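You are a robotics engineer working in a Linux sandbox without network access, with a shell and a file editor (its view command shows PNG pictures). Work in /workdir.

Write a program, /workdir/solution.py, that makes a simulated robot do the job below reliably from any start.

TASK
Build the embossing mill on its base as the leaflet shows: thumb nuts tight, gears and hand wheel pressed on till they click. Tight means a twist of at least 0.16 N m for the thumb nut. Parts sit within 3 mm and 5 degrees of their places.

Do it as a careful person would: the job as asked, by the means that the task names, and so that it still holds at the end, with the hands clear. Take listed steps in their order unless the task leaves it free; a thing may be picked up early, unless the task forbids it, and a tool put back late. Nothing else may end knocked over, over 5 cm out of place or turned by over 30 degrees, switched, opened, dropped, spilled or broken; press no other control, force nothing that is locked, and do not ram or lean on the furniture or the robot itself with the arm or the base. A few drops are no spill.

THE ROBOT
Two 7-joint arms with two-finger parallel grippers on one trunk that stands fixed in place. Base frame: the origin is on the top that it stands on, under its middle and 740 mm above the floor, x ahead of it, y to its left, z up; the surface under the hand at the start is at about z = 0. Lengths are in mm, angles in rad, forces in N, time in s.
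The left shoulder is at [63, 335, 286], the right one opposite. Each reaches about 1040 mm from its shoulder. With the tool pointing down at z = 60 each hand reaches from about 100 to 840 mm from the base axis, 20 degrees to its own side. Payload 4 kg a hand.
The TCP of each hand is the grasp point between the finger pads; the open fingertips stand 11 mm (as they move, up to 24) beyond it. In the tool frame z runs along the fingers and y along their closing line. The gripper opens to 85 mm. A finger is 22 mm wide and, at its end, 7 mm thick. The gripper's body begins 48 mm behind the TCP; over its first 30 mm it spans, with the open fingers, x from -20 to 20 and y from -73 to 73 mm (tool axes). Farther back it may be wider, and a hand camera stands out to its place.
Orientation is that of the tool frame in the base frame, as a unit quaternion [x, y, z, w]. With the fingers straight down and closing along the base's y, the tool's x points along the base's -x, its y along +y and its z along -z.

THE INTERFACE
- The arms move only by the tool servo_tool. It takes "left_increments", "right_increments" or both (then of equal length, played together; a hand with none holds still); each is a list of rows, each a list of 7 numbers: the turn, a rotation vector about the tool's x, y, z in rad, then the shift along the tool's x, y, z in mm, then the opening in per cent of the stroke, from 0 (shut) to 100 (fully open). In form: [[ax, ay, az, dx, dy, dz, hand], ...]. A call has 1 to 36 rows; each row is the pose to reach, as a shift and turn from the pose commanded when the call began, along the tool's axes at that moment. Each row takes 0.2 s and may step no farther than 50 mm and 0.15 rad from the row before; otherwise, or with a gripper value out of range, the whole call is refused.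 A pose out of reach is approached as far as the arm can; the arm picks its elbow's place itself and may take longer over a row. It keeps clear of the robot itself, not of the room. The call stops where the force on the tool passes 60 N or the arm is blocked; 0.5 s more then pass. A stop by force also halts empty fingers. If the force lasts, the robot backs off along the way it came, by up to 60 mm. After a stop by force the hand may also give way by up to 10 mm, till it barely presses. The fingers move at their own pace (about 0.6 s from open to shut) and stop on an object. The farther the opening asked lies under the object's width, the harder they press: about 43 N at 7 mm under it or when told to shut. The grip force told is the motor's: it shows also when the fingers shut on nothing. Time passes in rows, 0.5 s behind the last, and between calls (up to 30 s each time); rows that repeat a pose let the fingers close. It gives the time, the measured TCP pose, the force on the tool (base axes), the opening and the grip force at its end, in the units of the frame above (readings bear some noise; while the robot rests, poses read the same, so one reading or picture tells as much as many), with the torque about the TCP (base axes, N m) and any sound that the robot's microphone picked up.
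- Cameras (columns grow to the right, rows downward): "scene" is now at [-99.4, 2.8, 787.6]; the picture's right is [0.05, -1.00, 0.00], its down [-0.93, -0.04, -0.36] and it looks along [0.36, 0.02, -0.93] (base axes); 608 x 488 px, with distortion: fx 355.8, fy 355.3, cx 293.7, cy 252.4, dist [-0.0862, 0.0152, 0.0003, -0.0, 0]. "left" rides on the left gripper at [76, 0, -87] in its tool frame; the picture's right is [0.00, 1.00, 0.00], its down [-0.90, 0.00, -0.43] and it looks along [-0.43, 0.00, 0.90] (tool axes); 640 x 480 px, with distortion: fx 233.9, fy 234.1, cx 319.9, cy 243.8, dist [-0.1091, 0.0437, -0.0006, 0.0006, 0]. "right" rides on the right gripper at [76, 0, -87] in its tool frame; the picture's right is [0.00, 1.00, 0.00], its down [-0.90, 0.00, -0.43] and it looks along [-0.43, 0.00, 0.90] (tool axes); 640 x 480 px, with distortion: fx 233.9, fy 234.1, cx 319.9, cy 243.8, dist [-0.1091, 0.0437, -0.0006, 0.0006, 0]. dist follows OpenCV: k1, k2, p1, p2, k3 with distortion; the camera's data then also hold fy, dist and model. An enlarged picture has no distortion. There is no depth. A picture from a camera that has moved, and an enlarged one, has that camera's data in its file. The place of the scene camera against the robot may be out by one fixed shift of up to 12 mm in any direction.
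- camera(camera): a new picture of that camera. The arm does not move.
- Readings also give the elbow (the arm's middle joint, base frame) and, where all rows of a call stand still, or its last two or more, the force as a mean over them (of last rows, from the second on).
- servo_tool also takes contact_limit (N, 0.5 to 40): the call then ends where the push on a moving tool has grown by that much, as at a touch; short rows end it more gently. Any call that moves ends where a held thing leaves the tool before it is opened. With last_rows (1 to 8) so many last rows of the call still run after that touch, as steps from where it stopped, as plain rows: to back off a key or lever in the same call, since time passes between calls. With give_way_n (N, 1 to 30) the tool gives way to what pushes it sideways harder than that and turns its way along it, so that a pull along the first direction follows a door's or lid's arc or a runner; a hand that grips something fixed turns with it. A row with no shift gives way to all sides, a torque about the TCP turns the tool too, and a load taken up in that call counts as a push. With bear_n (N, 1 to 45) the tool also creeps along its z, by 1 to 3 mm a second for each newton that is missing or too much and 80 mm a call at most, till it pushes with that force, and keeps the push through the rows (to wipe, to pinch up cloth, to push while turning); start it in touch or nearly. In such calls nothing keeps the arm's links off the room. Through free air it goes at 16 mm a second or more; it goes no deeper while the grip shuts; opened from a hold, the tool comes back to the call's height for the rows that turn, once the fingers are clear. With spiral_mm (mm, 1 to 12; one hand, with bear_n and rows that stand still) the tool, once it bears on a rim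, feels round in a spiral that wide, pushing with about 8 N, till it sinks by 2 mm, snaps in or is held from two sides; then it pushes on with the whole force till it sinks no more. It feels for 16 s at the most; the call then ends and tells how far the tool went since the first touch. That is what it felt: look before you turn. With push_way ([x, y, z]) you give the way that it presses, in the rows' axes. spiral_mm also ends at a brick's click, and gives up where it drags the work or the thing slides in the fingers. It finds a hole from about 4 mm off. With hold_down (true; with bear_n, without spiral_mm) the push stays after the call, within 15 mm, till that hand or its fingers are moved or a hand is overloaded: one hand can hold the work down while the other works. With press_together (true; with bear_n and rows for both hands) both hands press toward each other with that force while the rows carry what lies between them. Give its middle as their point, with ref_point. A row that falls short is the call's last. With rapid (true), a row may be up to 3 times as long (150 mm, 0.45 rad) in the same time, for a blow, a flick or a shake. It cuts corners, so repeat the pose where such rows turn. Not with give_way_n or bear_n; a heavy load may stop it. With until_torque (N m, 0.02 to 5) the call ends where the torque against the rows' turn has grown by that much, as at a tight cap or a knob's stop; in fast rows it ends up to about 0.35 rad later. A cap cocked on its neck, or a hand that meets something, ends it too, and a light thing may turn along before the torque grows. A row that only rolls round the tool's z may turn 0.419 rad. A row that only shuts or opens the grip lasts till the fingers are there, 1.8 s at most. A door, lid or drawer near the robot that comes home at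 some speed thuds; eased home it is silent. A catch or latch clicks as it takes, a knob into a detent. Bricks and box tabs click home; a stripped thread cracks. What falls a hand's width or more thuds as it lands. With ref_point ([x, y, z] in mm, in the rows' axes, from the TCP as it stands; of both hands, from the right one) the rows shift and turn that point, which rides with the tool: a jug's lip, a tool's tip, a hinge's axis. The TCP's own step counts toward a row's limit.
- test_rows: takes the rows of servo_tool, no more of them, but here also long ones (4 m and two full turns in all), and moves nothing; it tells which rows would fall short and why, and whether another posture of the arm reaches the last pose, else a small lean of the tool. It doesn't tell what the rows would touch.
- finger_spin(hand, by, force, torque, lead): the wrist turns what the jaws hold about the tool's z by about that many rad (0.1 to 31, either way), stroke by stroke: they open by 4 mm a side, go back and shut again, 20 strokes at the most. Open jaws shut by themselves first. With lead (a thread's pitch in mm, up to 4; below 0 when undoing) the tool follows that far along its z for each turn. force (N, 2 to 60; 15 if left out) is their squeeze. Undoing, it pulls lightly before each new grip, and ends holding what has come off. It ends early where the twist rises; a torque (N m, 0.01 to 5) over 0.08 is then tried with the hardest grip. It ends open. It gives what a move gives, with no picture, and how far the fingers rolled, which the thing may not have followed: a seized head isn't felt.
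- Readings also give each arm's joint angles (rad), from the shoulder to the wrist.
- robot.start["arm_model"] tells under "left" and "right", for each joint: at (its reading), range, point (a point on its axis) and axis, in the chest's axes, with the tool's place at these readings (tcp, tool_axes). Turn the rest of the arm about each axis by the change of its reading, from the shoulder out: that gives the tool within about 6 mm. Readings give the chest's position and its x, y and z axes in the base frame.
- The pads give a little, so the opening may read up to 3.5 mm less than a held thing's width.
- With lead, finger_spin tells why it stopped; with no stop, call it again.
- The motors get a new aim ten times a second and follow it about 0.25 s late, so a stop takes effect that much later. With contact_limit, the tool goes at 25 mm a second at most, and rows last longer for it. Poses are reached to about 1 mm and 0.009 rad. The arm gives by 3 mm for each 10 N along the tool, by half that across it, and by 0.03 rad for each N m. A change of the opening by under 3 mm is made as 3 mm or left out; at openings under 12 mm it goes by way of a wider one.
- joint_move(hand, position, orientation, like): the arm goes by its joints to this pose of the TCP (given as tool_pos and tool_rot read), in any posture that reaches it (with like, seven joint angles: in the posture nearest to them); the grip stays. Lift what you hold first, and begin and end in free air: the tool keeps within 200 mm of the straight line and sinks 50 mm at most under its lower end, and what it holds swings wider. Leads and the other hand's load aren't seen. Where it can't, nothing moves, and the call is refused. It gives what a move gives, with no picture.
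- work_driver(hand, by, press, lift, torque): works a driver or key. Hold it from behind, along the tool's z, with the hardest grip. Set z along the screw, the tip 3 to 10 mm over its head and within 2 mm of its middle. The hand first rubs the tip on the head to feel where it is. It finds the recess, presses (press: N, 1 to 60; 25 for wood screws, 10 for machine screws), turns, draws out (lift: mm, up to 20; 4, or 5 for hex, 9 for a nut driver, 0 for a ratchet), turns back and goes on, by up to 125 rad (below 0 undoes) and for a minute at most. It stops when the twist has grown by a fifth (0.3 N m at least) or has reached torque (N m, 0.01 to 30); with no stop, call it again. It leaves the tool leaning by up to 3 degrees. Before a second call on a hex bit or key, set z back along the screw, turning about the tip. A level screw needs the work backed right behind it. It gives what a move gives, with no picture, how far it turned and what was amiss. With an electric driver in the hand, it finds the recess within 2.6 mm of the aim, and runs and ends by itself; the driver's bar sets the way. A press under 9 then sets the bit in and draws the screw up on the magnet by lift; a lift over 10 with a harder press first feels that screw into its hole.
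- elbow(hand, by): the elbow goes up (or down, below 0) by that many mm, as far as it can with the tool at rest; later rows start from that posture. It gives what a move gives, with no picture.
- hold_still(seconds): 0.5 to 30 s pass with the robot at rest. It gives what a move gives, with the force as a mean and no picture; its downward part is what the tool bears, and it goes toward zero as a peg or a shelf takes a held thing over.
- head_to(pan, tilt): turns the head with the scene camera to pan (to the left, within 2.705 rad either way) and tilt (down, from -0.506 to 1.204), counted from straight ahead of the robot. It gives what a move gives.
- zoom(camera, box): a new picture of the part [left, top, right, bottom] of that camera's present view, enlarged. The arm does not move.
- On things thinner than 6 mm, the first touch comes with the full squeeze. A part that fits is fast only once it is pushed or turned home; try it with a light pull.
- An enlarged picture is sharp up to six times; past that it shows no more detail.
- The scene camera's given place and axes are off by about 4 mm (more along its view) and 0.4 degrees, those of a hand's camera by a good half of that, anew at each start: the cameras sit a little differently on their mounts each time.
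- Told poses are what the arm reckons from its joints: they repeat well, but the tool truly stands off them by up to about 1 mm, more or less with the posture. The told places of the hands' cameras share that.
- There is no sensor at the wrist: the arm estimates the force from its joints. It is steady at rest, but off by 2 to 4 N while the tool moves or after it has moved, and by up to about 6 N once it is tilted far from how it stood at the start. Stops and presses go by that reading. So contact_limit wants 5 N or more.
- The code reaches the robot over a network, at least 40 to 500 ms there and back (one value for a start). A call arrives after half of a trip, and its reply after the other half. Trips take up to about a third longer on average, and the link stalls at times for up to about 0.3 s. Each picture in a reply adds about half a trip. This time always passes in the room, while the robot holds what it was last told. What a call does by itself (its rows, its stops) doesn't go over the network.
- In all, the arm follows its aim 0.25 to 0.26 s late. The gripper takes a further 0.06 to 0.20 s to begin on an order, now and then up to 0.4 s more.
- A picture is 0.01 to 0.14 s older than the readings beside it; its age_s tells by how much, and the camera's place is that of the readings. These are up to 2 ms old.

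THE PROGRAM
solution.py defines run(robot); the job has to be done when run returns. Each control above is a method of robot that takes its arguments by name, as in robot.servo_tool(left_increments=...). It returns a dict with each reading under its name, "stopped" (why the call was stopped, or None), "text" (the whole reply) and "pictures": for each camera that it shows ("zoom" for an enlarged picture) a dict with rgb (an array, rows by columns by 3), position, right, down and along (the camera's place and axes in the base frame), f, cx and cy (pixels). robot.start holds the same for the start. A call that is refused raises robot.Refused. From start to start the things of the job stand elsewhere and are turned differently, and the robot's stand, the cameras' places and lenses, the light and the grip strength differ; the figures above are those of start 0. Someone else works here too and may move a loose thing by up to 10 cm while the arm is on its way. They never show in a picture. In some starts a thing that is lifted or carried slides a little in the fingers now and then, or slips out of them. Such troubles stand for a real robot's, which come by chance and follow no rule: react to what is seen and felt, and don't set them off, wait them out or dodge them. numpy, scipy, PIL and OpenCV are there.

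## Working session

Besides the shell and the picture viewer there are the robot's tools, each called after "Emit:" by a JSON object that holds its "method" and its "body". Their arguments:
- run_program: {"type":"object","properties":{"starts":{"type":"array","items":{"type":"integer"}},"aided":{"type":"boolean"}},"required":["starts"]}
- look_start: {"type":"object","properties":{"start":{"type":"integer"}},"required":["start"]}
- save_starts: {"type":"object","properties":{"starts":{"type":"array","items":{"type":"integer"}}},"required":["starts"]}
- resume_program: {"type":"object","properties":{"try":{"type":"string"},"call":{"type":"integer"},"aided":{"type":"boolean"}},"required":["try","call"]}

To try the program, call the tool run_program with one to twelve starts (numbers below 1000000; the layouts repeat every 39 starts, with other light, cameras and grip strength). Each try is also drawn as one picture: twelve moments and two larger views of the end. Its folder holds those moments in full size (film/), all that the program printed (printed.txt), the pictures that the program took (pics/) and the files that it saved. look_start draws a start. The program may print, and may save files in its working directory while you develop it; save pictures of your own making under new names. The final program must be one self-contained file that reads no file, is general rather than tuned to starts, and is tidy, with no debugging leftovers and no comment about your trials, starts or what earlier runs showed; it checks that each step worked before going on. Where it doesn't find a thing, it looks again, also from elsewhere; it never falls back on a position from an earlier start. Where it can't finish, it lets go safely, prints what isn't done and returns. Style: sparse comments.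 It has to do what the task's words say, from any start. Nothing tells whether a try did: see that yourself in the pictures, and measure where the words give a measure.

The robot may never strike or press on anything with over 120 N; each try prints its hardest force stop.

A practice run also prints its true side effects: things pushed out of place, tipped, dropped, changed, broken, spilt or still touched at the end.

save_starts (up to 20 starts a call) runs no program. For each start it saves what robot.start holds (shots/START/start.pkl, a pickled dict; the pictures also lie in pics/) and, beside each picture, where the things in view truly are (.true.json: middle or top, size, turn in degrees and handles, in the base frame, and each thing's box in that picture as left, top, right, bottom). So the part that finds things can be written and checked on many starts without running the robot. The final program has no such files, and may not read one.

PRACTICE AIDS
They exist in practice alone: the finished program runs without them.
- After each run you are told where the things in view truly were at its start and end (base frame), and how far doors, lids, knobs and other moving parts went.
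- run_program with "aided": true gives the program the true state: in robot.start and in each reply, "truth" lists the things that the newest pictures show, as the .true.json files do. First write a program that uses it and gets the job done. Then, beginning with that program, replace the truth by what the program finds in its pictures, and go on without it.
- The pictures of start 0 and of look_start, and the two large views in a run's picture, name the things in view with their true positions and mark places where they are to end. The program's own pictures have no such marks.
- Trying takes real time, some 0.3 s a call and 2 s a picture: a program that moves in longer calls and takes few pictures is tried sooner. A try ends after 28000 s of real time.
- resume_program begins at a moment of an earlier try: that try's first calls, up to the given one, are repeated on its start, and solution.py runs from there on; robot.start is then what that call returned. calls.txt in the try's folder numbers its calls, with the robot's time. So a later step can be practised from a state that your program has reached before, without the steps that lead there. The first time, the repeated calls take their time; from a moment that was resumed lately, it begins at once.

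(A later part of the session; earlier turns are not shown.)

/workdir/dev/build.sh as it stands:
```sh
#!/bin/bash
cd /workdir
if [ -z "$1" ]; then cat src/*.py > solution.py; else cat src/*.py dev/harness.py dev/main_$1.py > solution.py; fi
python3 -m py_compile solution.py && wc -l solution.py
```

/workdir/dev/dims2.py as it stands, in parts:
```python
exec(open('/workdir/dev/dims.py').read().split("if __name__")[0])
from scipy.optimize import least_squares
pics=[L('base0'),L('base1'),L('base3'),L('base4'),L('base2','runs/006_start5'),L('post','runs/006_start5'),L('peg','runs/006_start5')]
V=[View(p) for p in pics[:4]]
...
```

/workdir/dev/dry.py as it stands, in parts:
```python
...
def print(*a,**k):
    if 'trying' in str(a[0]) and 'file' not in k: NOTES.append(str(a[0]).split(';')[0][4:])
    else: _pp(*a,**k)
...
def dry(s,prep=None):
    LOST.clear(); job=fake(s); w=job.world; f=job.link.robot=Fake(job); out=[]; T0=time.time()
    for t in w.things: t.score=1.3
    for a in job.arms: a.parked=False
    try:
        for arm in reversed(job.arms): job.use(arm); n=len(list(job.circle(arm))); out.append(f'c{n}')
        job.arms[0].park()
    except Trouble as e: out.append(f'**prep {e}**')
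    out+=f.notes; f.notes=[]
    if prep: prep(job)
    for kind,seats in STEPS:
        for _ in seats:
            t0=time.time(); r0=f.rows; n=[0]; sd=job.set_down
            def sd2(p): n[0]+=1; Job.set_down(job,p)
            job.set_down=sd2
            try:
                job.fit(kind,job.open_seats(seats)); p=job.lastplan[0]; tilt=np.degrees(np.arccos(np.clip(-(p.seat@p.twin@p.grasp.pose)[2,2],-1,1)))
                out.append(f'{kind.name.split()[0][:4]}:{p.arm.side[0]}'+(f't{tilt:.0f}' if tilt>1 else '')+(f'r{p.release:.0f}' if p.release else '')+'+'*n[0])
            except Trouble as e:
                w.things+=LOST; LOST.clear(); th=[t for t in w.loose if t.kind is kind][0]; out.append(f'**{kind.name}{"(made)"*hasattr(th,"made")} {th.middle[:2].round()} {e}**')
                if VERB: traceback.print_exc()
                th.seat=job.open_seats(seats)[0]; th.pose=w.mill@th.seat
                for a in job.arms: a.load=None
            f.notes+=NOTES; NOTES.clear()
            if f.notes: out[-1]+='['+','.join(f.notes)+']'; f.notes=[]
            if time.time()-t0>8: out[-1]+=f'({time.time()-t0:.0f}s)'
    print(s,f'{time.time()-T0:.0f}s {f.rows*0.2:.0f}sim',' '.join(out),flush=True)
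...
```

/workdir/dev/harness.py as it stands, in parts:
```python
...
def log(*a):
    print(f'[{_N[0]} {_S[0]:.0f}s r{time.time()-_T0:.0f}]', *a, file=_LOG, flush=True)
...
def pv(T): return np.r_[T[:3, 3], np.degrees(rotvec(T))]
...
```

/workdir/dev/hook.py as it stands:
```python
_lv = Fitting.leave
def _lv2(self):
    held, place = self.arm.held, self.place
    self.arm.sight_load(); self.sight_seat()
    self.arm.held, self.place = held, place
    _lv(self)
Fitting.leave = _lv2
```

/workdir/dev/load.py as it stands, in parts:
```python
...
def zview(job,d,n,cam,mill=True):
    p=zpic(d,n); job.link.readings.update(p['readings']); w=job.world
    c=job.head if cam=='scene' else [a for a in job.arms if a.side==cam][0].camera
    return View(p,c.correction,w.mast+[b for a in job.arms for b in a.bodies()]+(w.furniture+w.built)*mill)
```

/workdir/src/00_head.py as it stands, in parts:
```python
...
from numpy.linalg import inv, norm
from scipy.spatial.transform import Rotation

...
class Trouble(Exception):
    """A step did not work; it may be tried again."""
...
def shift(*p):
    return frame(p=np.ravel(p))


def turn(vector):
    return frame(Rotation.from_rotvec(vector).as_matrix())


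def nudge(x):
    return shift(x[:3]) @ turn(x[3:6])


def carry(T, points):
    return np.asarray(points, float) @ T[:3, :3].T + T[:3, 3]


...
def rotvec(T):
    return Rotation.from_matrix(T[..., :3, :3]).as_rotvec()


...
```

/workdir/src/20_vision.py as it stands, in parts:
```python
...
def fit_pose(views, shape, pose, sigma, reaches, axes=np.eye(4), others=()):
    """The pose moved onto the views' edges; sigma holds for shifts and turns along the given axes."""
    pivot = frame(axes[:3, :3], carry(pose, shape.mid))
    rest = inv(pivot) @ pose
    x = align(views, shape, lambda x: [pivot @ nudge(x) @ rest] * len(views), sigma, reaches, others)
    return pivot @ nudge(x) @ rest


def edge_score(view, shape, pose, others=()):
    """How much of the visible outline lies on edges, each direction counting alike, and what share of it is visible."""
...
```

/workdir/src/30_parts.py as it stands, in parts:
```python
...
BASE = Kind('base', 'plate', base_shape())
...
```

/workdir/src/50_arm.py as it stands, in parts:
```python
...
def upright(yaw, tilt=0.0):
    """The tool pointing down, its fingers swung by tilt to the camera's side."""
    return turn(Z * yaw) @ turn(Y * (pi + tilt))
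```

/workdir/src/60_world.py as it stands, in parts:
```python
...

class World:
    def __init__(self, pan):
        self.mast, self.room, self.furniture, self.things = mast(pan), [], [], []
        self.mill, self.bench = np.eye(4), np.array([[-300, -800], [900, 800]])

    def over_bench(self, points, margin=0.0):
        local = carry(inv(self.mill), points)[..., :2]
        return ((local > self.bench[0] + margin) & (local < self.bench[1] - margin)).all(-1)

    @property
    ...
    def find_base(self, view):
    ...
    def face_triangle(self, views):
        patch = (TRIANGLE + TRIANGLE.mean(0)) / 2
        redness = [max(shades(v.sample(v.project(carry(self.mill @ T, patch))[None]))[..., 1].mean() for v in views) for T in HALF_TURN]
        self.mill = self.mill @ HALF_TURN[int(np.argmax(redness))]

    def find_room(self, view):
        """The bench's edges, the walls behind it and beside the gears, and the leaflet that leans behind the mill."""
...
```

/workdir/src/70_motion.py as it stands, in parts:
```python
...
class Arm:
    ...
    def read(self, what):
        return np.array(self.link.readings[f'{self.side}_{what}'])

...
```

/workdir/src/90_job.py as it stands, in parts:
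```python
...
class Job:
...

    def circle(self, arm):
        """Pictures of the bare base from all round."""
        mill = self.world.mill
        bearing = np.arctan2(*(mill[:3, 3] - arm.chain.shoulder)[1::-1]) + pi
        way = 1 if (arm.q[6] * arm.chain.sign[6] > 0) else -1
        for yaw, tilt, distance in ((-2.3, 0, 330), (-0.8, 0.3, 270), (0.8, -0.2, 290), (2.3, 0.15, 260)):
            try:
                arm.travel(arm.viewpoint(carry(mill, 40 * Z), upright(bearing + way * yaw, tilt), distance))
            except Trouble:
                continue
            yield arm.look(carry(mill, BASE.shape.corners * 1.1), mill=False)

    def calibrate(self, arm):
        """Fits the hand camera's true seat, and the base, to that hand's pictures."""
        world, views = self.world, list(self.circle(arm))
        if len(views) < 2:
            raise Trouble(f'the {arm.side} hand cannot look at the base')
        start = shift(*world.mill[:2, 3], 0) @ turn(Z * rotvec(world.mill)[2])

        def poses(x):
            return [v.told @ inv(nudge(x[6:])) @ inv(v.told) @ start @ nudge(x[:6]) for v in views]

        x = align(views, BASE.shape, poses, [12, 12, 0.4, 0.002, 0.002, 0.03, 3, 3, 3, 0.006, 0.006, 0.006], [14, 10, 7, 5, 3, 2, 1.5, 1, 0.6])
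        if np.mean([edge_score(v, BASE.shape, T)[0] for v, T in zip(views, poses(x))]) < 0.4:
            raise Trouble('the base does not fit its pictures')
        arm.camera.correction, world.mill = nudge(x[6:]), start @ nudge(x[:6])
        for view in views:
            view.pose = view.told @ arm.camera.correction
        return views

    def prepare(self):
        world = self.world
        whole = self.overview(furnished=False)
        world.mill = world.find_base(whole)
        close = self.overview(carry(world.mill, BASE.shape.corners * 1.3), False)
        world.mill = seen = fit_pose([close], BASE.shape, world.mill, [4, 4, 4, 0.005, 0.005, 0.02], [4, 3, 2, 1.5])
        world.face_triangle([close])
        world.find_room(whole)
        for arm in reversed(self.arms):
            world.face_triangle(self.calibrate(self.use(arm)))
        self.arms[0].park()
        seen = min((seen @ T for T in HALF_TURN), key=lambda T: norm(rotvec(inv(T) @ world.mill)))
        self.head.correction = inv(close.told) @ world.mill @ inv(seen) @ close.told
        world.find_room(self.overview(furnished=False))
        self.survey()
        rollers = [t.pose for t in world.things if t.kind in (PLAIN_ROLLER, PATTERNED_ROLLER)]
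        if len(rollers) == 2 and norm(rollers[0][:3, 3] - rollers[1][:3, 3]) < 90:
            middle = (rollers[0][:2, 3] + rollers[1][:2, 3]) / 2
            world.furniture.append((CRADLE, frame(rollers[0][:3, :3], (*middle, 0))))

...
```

```bash
cd /workdir && python3 - <<'E'
import re
p='src/90_job.py'; s=open(p).read()
a=s.index('    def calibrate(self, arm):'); b=s.index('    def prepare(self):')
s=s[:a]+'''    def calibrate(self, arm):
        """Fits the hand camera's true seat, and the base, to that hand's pictures."""
        views = []
        for offset in (0.0, 0.4, -0.4):
            views += self.circle(arm, offset)
            found = hand_eye(views, self.world.mill)
            if found:
                arm.camera.correction, self.world.mill = found
                for view in views:
                    view.pose = view.told @ arm.camera.correction
                return views
        raise Trouble(f'the base does not fit the pictures of the {arm.side} hand')

'''+s[b:]
s=s.replace("def circle(self, arm):","def circle(self, arm, offset):").replace("upright(bearing + way * yaw, tilt), distance))","upright(bearing + way * yaw + offset, tilt), distance))")
open(p,'w').write(s)
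p='src/60_world.py'; s=open(p).read()
s=s.replace('''class World:
''','''def base_in(view, guess, spread):
    """The base's pose by one view alone, and how well it fits."""
    found = []
    for way in (0 * X, X, -X, Y, -Y):
        pose = fit_pose([view], BASE.shape, guess @ shift(0.7 * spread * way), [spread, spread, 4, 0.008, 0.008, 0.02],
                        [r for r in (12, 9, 7, 5, 4, 3, 2, 1.5, 1, 0.6) if r <= spread])
        found.append((edge_score(view, BASE.shape, pose)[0], pose))
    return max(found, key=lambda f: f[0])


def hand_eye(views, mill):
    """The correction of the camera's seat and the base's pose that bring the views to agree, if three of them do."""
    start, x = shift(*mill[:2, 3], 0) @ turn(Z * rotvec(mill)[2]), np.zeros(12)
    sigma = np.array([12, 12, 0.4, 0.001, 0.001, 0.03, 3, 3, 4, 0.006, 0.006, 0.006])

    def expected(view, x):
        return view.told @ inv(nudge(x[6:])) @ inv(view.told) @ start @ nudge(x[:6])

    def miss(view, pose, x):
        local, change = carry(inv(view.told) @ pose, 40 * Z), inv(view.told) @ pose @ inv(expected(view, x)) @ view.told
        return np.r_[(carry(change, local) - local) / (0.6, 0.6, 0.8), rotvec(change) / 0.002]

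    for spread in (10, 3):
        seen = [(view, *base_in(view, expected(view, x), spread)) for view in views]
        good = [(view, pose) for view, score, pose in seen if score > max(0.45, 0.8 * max(s[1] for s in seen))]
        x = sigma * least_squares(lambda u: np.concatenate([u] + [miss(*g, u * sigma) for g in good]), x / sigma, loss='soft_l1', f_scale=2).x
    if sum(np.abs(miss(*g, x)).max() < 4 for g in good) >= 3:
        return nudge(x[6:]), start @ nudge(x[:6])


class World:
''')
open(p,'w').write(s)
p='src/00_head.py'; s=open(p).read()
s=s.replace("from scipy.spatial","from scipy.optimize import least_squares\nfrom scipy.spatial")
open(p,'w').write(s)
E
cat > dev/t9.py <<'E'
exec(open('/workdir/dev/load.py').read())
import re
_bi=base_in
def base_in(v,g,s):
    r=_bi(v,g,s); print('      ',s,round(r[0],2),pv(r[1])); return r
for d in sys.argv[1:]:
  s=int(d.split('start')[1]); d='runs/'+d
  st=pickle.load(open(f'/workdir/shots/{s%39}/start.pkl','rb')); _ROBOT[0].start=st; job=Job(_ROBOT[0]); world=job.world
  whole=zview(job,d,1,'scene',False); world.mill=world.find_base(whole)
  close=zview(job,d,2,'scene',False)
  world.mill = fit_pose([close], BASE.shape, world.mill, [4, 4, 4, 0.005, 0.005, 0.02], [4, 3, 2, 1.5]); print(d,pv(world.mill))
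  world.face_triangle([close]); world.find_room(whole)
  Ls=open(d+'/log.txt').read()
  for side in ('right','left'):
    ns=[int(n) for n in re.findall(r'\[(\d+) [^\]]*\] zoom '+side,Ls)][:4]
    if len(ns)<4: continue
    views=[zview(job,d,n,side,False) for n in ns]; t=time.time()
    r=hand_eye(views,world.mill)
    print(side, r and ('corr',pv(r[0]),'mill',pv(r[1])), round(time.time()-t,1))
E
export OMP_NUM_THREADS=1; python3 dev/t9.py 022_start12 022_start17 022_start30 009_start0 2>&1 | tail -80
```

```text
runs/022_start12 [ 308.3   113.35    4.72    0.07   -0.09 -179.97]
       10 0.69 [301.61 108.99  -1.97  -0.07  -0.15  -0.09]
       10 0.7 [299.01 106.9   -2.72  -0.46   0.01  -0.1 ]
       10 0.69 [296.53 109.3   -1.34  -0.08   0.15  -0.1 ]
       10 0.67 [299.35 111.65  -2.56   0.25   0.    -0.1 ]
       3 0.69 [301.61 108.99  -1.98  -0.07  -0.15  -0.09]
       3 0.7 [299.01 106.89  -2.73  -0.47   0.01  -0.1 ]
       3 0.69 [296.52 109.3   -1.35  -0.08   0.16  -0.1 ]
       3 0.67 [299.35 111.65  -2.6    0.26   0.    -0.1 ]
right ('corr', array([ 0.3 , -0.11, -2.51,  0.23,  0.12, -0.11]), 'mill', array([299.22, 109.2 ,  -0.08,  -0.04,   0.  ,   0.05])) 7.2
runs/022_start17 [ 290.06    9.55   -0.78   -0.95   -0.32 -179.96]
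       10 0.7 [297.02   8.85   1.91  -0.07   0.1   -0.06]
       10 0.68 [295.33  11.31   1.6   -0.05   0.28  -0.09]
       10 0.7 [297.87  15.83   1.65   0.31   0.17  -0.15]
       10 0.66 [300.78  12.85   1.06   0.36  -0.1   -0.06]
       3 0.7 [297.02   8.85   1.91  -0.07   0.1   -0.07]
       3 0.68 [295.32  11.31   1.59  -0.05   0.28  -0.09]
       3 0.7 [297.87  15.83   1.71   0.32   0.18  -0.16]
       3 0.66 [300.78  12.86   1.05   0.35  -0.1   -0.06]
right ('corr', array([1.89, 0.15, 1.74, 0.07, 0.2 , 0.08]), 'mill', array([297.74,  12.2 ,  -0.02,   0.07,   0.06,  -0.09])) 7.3
       10 0.66 [294.97  12.24   7.51  -0.12   0.13   0.03]
       10 0.61 [294.32  11.63   6.8    0.1    0.01   0.02]
       10 0.68 [298.07   8.38   7.25   0.18   0.22  -0.05]
       10 0.67 [297.79  10.63   6.75  -0.09   0.37   0.01]
       3 0.66 [294.97  12.23   7.53  -0.13   0.13   0.03]
       3 0.61 [294.32  11.63   6.82   0.1    0.01   0.02]
       3 0.68 [298.07   8.38   7.27   0.18   0.23  -0.05]
       3 0.67 [297.79  10.63   6.77  -0.09   0.38   0.02]
left ('corr', array([-2.52, -1.4 ,  6.91,  0.1 ,  0.12,  0.11]), 'mill', array([295.95,  10.54,   0.11,   0.  ,   0.1 ,  -0.05])) 7.1
runs/022_start30 [ 299.   -196.19   -3.79    0.15    0.      0.28]
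       10 0.69 [ 295.68 -191.04   -3.     -0.39   -0.03   -0.02]
       10 0.63 [ 297.27 -191.47   -3.51    0.13   -0.17   -0.  ]
       10 0.63 [ 297.71 -190.17   -3.66    0.52    0.07   -0.07]
       10 0.63 [ 296.33 -189.02   -3.61   -0.04    0.29   -0.03]
       3 0.69 [ 295.68 -191.04   -3.01   -0.39   -0.03   -0.02]
       3 0.63 [ 297.28 -191.47   -3.52    0.13   -0.17   -0.  ]
       3 0.63 [ 297.71 -190.17   -3.67    0.53    0.07   -0.07]
       3 0.63 [ 296.33 -189.02   -3.65   -0.04    0.29   -0.03]
right ('corr', array([-1.75,  0.25, -3.2 , -0.3 ,  0.12,  0.09]), 'mill', array([ 296.66, -190.16,   -0.1 ,    0.02,    0.02,   -0.06])) 6.9
       10 0.63 [ 296.19 -191.93   -2.14   -0.02    0.14   -0.17]
       10 0.63 [ 299.05 -193.46   -2.04   -0.02   -0.03   -0.15]
       10 0.68 [ 299.5  -189.12   -2.06   -0.04    0.05   -0.25]
       10 0.65 [ 296.97 -188.12   -2.32   -0.09    0.2    -0.14]
       3 0.63 [ 296.19 -191.93   -2.14   -0.02    0.14   -0.17]
       3 0.63 [ 299.05 -193.47   -2.06   -0.03   -0.03   -0.15]
       3 0.68 [ 299.5  -189.12   -2.06   -0.04    0.05   -0.25]
       3 0.65 [ 296.97 -188.12   -2.33   -0.09    0.2    -0.14]
left ('corr', array([ 1.48,  2.33, -1.48,  0.01,  0.1 , -0.1 ]), 'mill', array([ 298.05, -190.59,    0.03,   -0.02,    0.05,   -0.05])) 6.8
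Traceback (most recent call last):
  File "/workdir/dev/t9.py", line 9, in <module>
    whole=zview(job,d,1,'scene',False); world.mill=world.find_base(whole)
  File "<string>", line 33, in zview
  File "<string>", line 31, in zpic
FileNotFoundError: [Errno 2] No such file or directory: 'runs/009_start0/z1.pkl'
```

```bash
cd /workdir && python3 - <<'E'
p='src/60_world.py'; s=open(p).read()
s=s.replace('''def base_in(view, guess, spread):''','''def base_in(view, guess):''').replace('''guess @ shift(0.7 * spread * way), [spread, spread, 4, 0.008, 0.008, 0.02],
                        [r for r in (12, 9, 7, 5, 4, 3, 2, 1.5, 1, 0.6) if r <= spread])''','''guess @ shift(7 * way), [10, 10, 4, 0.008, 0.008, 0.02], [9, 7, 5, 4, 3, 2, 1.5, 1, 0.6])''')
s=s.replace('''    for spread in (10, 3):
        seen = [(view, *base_in(view, expected(view, x), spread)) for view in views]
        good = [(view, pose) for view, score, pose in seen if score > max(0.45, 0.8 * max(s[1] for s in seen))]
        x = sigma * least_squares(lambda u: np.concatenate([u] + [miss(*g, u * sigma) for g in good]), x / sigma, loss='soft_l1', f_scale=2).x
''','''    seen = [(view, *base_in(view, start)) for view in views]
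    good = [(view, pose) for view, score, pose in seen if score > max(0.45, 0.8 * max(s[1] for s in seen))]
    x = sigma * least_squares(lambda u: np.concatenate([u] + [miss(*g, u * sigma) for g in good]), 0 * sigma, loss='soft_l1', f_scale=2).x
''').replace("    start, x = shift(*mill[:2, 3], 0) @ turn(Z * rotvec(mill)[2]), np.zeros(12)\n","    start = shift(*mill[:2, 3], 0) @ turn(Z * rotvec(mill)[2])\n")
open(p,'w').write(s)
E
rm dev/hook.py; sed -i 's/list(job.circle(arm))/list(job.circle(arm,0))/' dev/dry.py; dev/build.sh steps
```

```text
1778 solution.py
```

Emit:
{"method": "run_program", "body": {"starts": [12,3,8,20]}}

```text
start 12: the program ran to its end; ended at 489 s after 230 calls; force stops 0; side effects: none; picture: runs/023_start12/film.png
truly, at the start (base frame, mm): side cheek middle [180.0, 346.0, 20.0], turned -148.0 degrees; side cheek middle [512.0, 523.0, 20.0], turned 15.0 degrees; white bearing middle [378.0, 296.0, 20.0], turned 78.0 degrees; white bearing middle [377.0, 228.0, 20.0], turned -74.0 degrees; black bearing middle [146.0, 89.0, 9.0], turned -48.0 degrees; black bearing middle [134.0, 229.0, 9.0], turned 15.0 degrees; pressure pad middle [71.0, 434.0, 4.0], turned 138.0 degrees; pressure pad middle [207.0, 202.0, 4.0], turned -179.0 degrees; feed table middle [399.0, 406.0, 28.0], turned -120.0 degrees; feed table middle [239.0, 586.0, 28.0], turned 148.0 degrees; plain roller middle [420.0, 50.0, 22.0], turned -175.0 degrees; patterned roller middle [492.0, 59.0, 22.0], turned -177.0 degrees; top bridge middle [459.0, -257.0, 16.0], turned 6.0 degrees; thumb nut middle [312.0, -226.0, 9.0], turned 144.0 degrees; thumb nut middle [328.0, -46.0, 9.0], turned -92.0 degrees; thumb nut middle [379.0, -163.0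, 9.0], turned -66.0 degrees
truly, at the end (base frame, mm): side cheek middle [299.0, 180.0, 34.0], turned 90.0 degrees; side cheek middle [297.0, 40.0, 34.0], turned 90.0 degrees; white bearing middle [298.0, 180.0, 74.0], turned 90.0 degrees; white bearing middle [298.0, 40.0, 74.0], turned -90.0 degrees; black bearing middle [298.0, 40.0, 103.0], turned -90.0 degrees; black bearing middle [298.0, 180.0, 103.0], turned 90.0 degrees; pressure pad middle [70.0, 436.0, 4.0], turned 138.0 degrees; pressure pad middle [298.0, 40.0, 116.0], turned -89.0 degrees; feed table middle [348.0, 110.0, 42.0], turned -90.0 degrees; feed table middle [248.0, 110.0, 42.0], turned -90.0 degrees; plain roller middle [298.0, 96.0, 54.0], turned 180.0 degrees; patterned roller middle [298.0, 104.0, 93.0], turned -180.0 degrees; top bridge middle [459.0, -257.0, 16.0], turned 6.0 degrees; thumb nut middle [312.0, -226.0, 9.0], turned 144.0 degrees; thumb nut middle [328.0, -46.0, 9.0], turned -92.0 degrees; thumb nut middle [379.0, -163.0, 9.0], turned -66.0 degrees
EXC tion.py", line 1581, in approach
    raise Trouble(f'the {kind.name} cannot be approached')
<run_path>.Trouble: the pressure pad cannot be approached
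 1798828060.6487877 1798829030.7391822

start 3: the program ran to its end; ended at 846 s after 328 calls; force stops 0; side effects: none; picture: runs/023_start3/film.png
truly, at the start (base frame, mm): side cheek middle [161.0, 395.0, 20.0], turned -92.0 degrees; side cheek middle [389.0, 470.0, 20.0], turned -119.0 degrees; white bearing middle [238.0, 273.0, 20.0], turned -82.0 degrees; white bearing middle [73.0, 212.0, 20.0], turned -15.0 degrees; black bearing middle [161.0, 61.0, 9.0], turned -39.0 degrees; black bearing middle [333.0, 346.0, 9.0], turned 69.0 degrees; pressure pad middle [470.0, 174.0, 4.0], turned -121.0 degrees; pressure pad middle [520.0, 282.0, 4.0], turned 175.0 degrees; feed table middle [282.0, 207.0, 28.0], turned -9.0 degrees; feed table middle [534.0, 439.0, 28.0], turned 166.0 degrees; plain roller middle [433.0, -18.0, 22.0], turned -178.0 degrees; patterned roller middle [506.0, -13.0, 22.0], turned -179.0 degrees; top bridge middle [461.0, -357.0, 16.0], turned 107.0 degrees; thumb nut middle [321.0, -351.0, 9.0], turned 106.0 degrees; thumb nut middle [166.0, -107.0, 9.0], turned 44.0 degrees; thumb nut middle [221.0, -145.0, 9.0], turned 27.0 degrees
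truly, at the end (base frame, mm): side cheek middle [298.0, -60.0, 34.0], turned -90.0 degrees; side cheek middle [298.0, 81.0, 34.0], turned -90.0 degrees; white bearing middle [299.0, -59.0, 74.0], turned -90.0 degrees; white bearing middle [298.0, 81.0, 74.0], turned -90.0 degrees; black bearing middle [299.0, -60.0, 103.0], turned -90.0 degrees; black bearing middle [298.0, 81.0, 103.0], turned 90.0 degrees; pressure pad middle [298.0, 80.0, 115.0], turned -90.0 degrees; pressure pad middle [299.0, -59.0, 115.0], turned 90.0 degrees; feed table middle [348.0, 9.0, 42.0], turned -90.0 degrees; feed table middle [248.0, 10.0, 42.0], turned 90.0 degrees; plain roller middle [298.0, -3.0, 54.0], turned -166.0 degrees; patterned roller middle [299.0, 6.0, 93.0], turned -179.0 degrees; top bridge middle [298.0, 10.0, 135.0], turned 90.0 degrees; thumb nut middle [321.0, -351.0, 9.0], turned 106.0 degrees; thumb nut middle [268.0, 80.0, 137.0], turned 49.0 degrees; thumb nut middle [221.0, -145.0, 9.0], turned 27.0 degrees
DONE 1798828062.016799 1798830026.3496253

start 8: the program ran to its end; ended at 272 s after 105 calls; force stops 0; side effects: none; picture: runs/023_start8/film.png
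truly, at the start (base frame, mm): side cheek middle [174.0, 368.0, 20.0], turned 9.0 degrees; side cheek middle [303.0, 291.0, 20.0], turned -93.0 degrees; white bearing middle [231.0, 554.0, 20.0], turned -174.0 degrees; white bearing middle [496.0, 506.0, 20.0], turned 84.0 degrees; black bearing middle [329.0, 559.0, 9.0], turned -153.0 degrees; black bearing middle [150.0, 224.0, 9.0], turned 8.0 degrees; pressure pad middle [576.0, 413.0, 4.0], turned 38.0 degrees; pressure pad middle [259.0, 370.0, 4.0], turned -178.0 degrees; feed table middle [479.0, 316.0, 28.0], turned -76.0 degrees; feed table middle [440.0, 437.0, 28.0], turned 169.0 degrees; plain roller middle [426.0, 132.0, 22.0], turned -176.0 degrees; patterned roller middle [498.0, 141.0, 22.0], turned -177.0 degrees; top bridge middle [512.0, -204.0, 16.0], turned -166.0 degrees; thumb nut middle [487.0, -20.0, 9.0], turned -65.0 degrees; thumb nut middle [410.0, -300.0, 9.0], turned 84.0 degrees; thumb nut middle [241.0, -192.0, 9.0], turned 145.0 degrees
truly, at the end (base frame, mm): side cheek middle [298.0, 180.0, 34.0], turned -90.0 degrees; side cheek middle [298.0, 40.0, 34.0], turned -90.0 degrees; white bearing middle [231.0, 554.0, 20.0], turned -174.0 degrees; white bearing middle [496.0, 506.0, 20.0], turned 84.0 degrees; black bearing middle [329.0, 559.0, 9.0], turned -153.0 degrees; black bearing middle [150.0, 224.0, 9.0], turned 8.0 degrees; pressure pad middle [576.0, 413.0, 4.0], turned 38.0 degrees; pressure pad middle [259.0, 370.0, 4.0], turned -178.0 degrees; feed table middle [248.0, 109.0, 42.0], turned -90.0 degrees; feed table middle [348.0, 110.0, 42.0], turned 90.0 degrees; plain roller middle [426.0, 132.0, 22.0], turned -176.0 degrees; patterned roller middle [498.0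, 141.0, 22.0], turned -177.0 degrees; top bridge middle [512.0, -204.0, 16.0], turned -166.0 degrees; thumb nut middle [487.0, -20.0, 9.0], turned -65.0 degrees; thumb nut middle [410.0, -300.0, 9.0], turned 84.0 degrees; thumb nut middle [241.0, -192.0, 9.0], turned 145.0 degrees
EXC le "solution.py", line 1568, in approach
    raise Trouble(f'no hand can take the {kind.name}')
<run_path>.Trouble: no hand can take the plain roller
 1798828060.1188796 1798828565.1725786

start 20: the program ran to its end; ended at 939 s after 267 calls; force stops 0; side effects: none; picture: runs/023_start20/film.png
truly, at the start (base frame, mm): side cheek middle [156.0, 107.0, 20.0], turned 23.0 degrees; side cheek middle [100.0, 455.0, 20.0], turned 10.0 degrees; white bearing middle [367.0, 561.0, 20.0], turned 23.0 degrees; white bearing middle [326.0, 435.0, 20.0], turned 33.0 degrees; black bearing middle [216.0, 247.0, 9.0], turned -64.0 degrees; black bearing middle [329.0, 331.0, 9.0], turned 155.0 degrees; pressure pad middle [151.0, 569.0, 4.0], turned -109.0 degrees; pressure pad middle [134.0, 217.0, 4.0], turned 2.0 degrees; feed table middle [440.0, 269.0, 28.0], turned -90.0 degrees; feed table middle [600.0, 450.0, 28.0], turned -145.0 degrees; plain roller middle [415.0, 83.0, 22.0], turned 179.0 degrees; patterned roller middle [487.0, 85.0, 22.0], turned 178.0 degrees; top bridge middle [456.0, -233.0, 16.0], turned -6.0 degrees; thumb nut middle [192.0, -259.0, 9.0], turned -97.0 degrees; thumb nut middle [239.0, -146.0, 9.0], turned -101.0 degrees; thumb nut middle [398.0, -70.0, 9.0], turned 22.0 degrees
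truly, at the end (base frame, mm): side cheek middle [156.0, 107.0, 20.0], turned 23.0 degrees; side cheek middle [100.0, 455.0, 20.0], turned 10.0 degrees; white bearing middle [367.0, 561.0, 20.0], turned 23.0 degrees; white bearing middle [326.0, 435.0, 20.0], turned 33.0 degrees; black bearing middle [216.0, 247.0, 9.0], turned -64.0 degrees; black bearing middle [329.0, 331.0, 9.0], turned 155.0 degrees; pressure pad middle [151.0, 569.0, 4.0], turned -109.0 degrees; pressure pad middle [134.0, 217.0, 4.0], turned 2.0 degrees; feed table middle [505.0, 242.0, 21.0], turned -103.0 degrees; feed table middle [349.0, 110.0, 42.0], turned -90.0 degrees; plain roller middle [415.0, 83.0, 22.0], turned 179.0 degrees; patterned roller middle [487.0, 85.0, 22.0], turned 178.0 degrees; top bridge middle [456.0, -233.0, 16.0], turned -6.0 degrees; thumb nut middle [192.0, -259.0, 9.0], turned -97.0 degrees; thumb nut middle [239.0, -146.0, 9.0], turned -101.0 degrees; thumb nut middle [398.0, -70.0, 9.0], turned 22.0 degrees
EXC lution.py", line 1581, in approach
    raise Trouble(f'the {kind.name} cannot be approached')
<run_path>.Trouble: the feed table cannot be approached
 1798828061.2567883 1798829672.725652
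```

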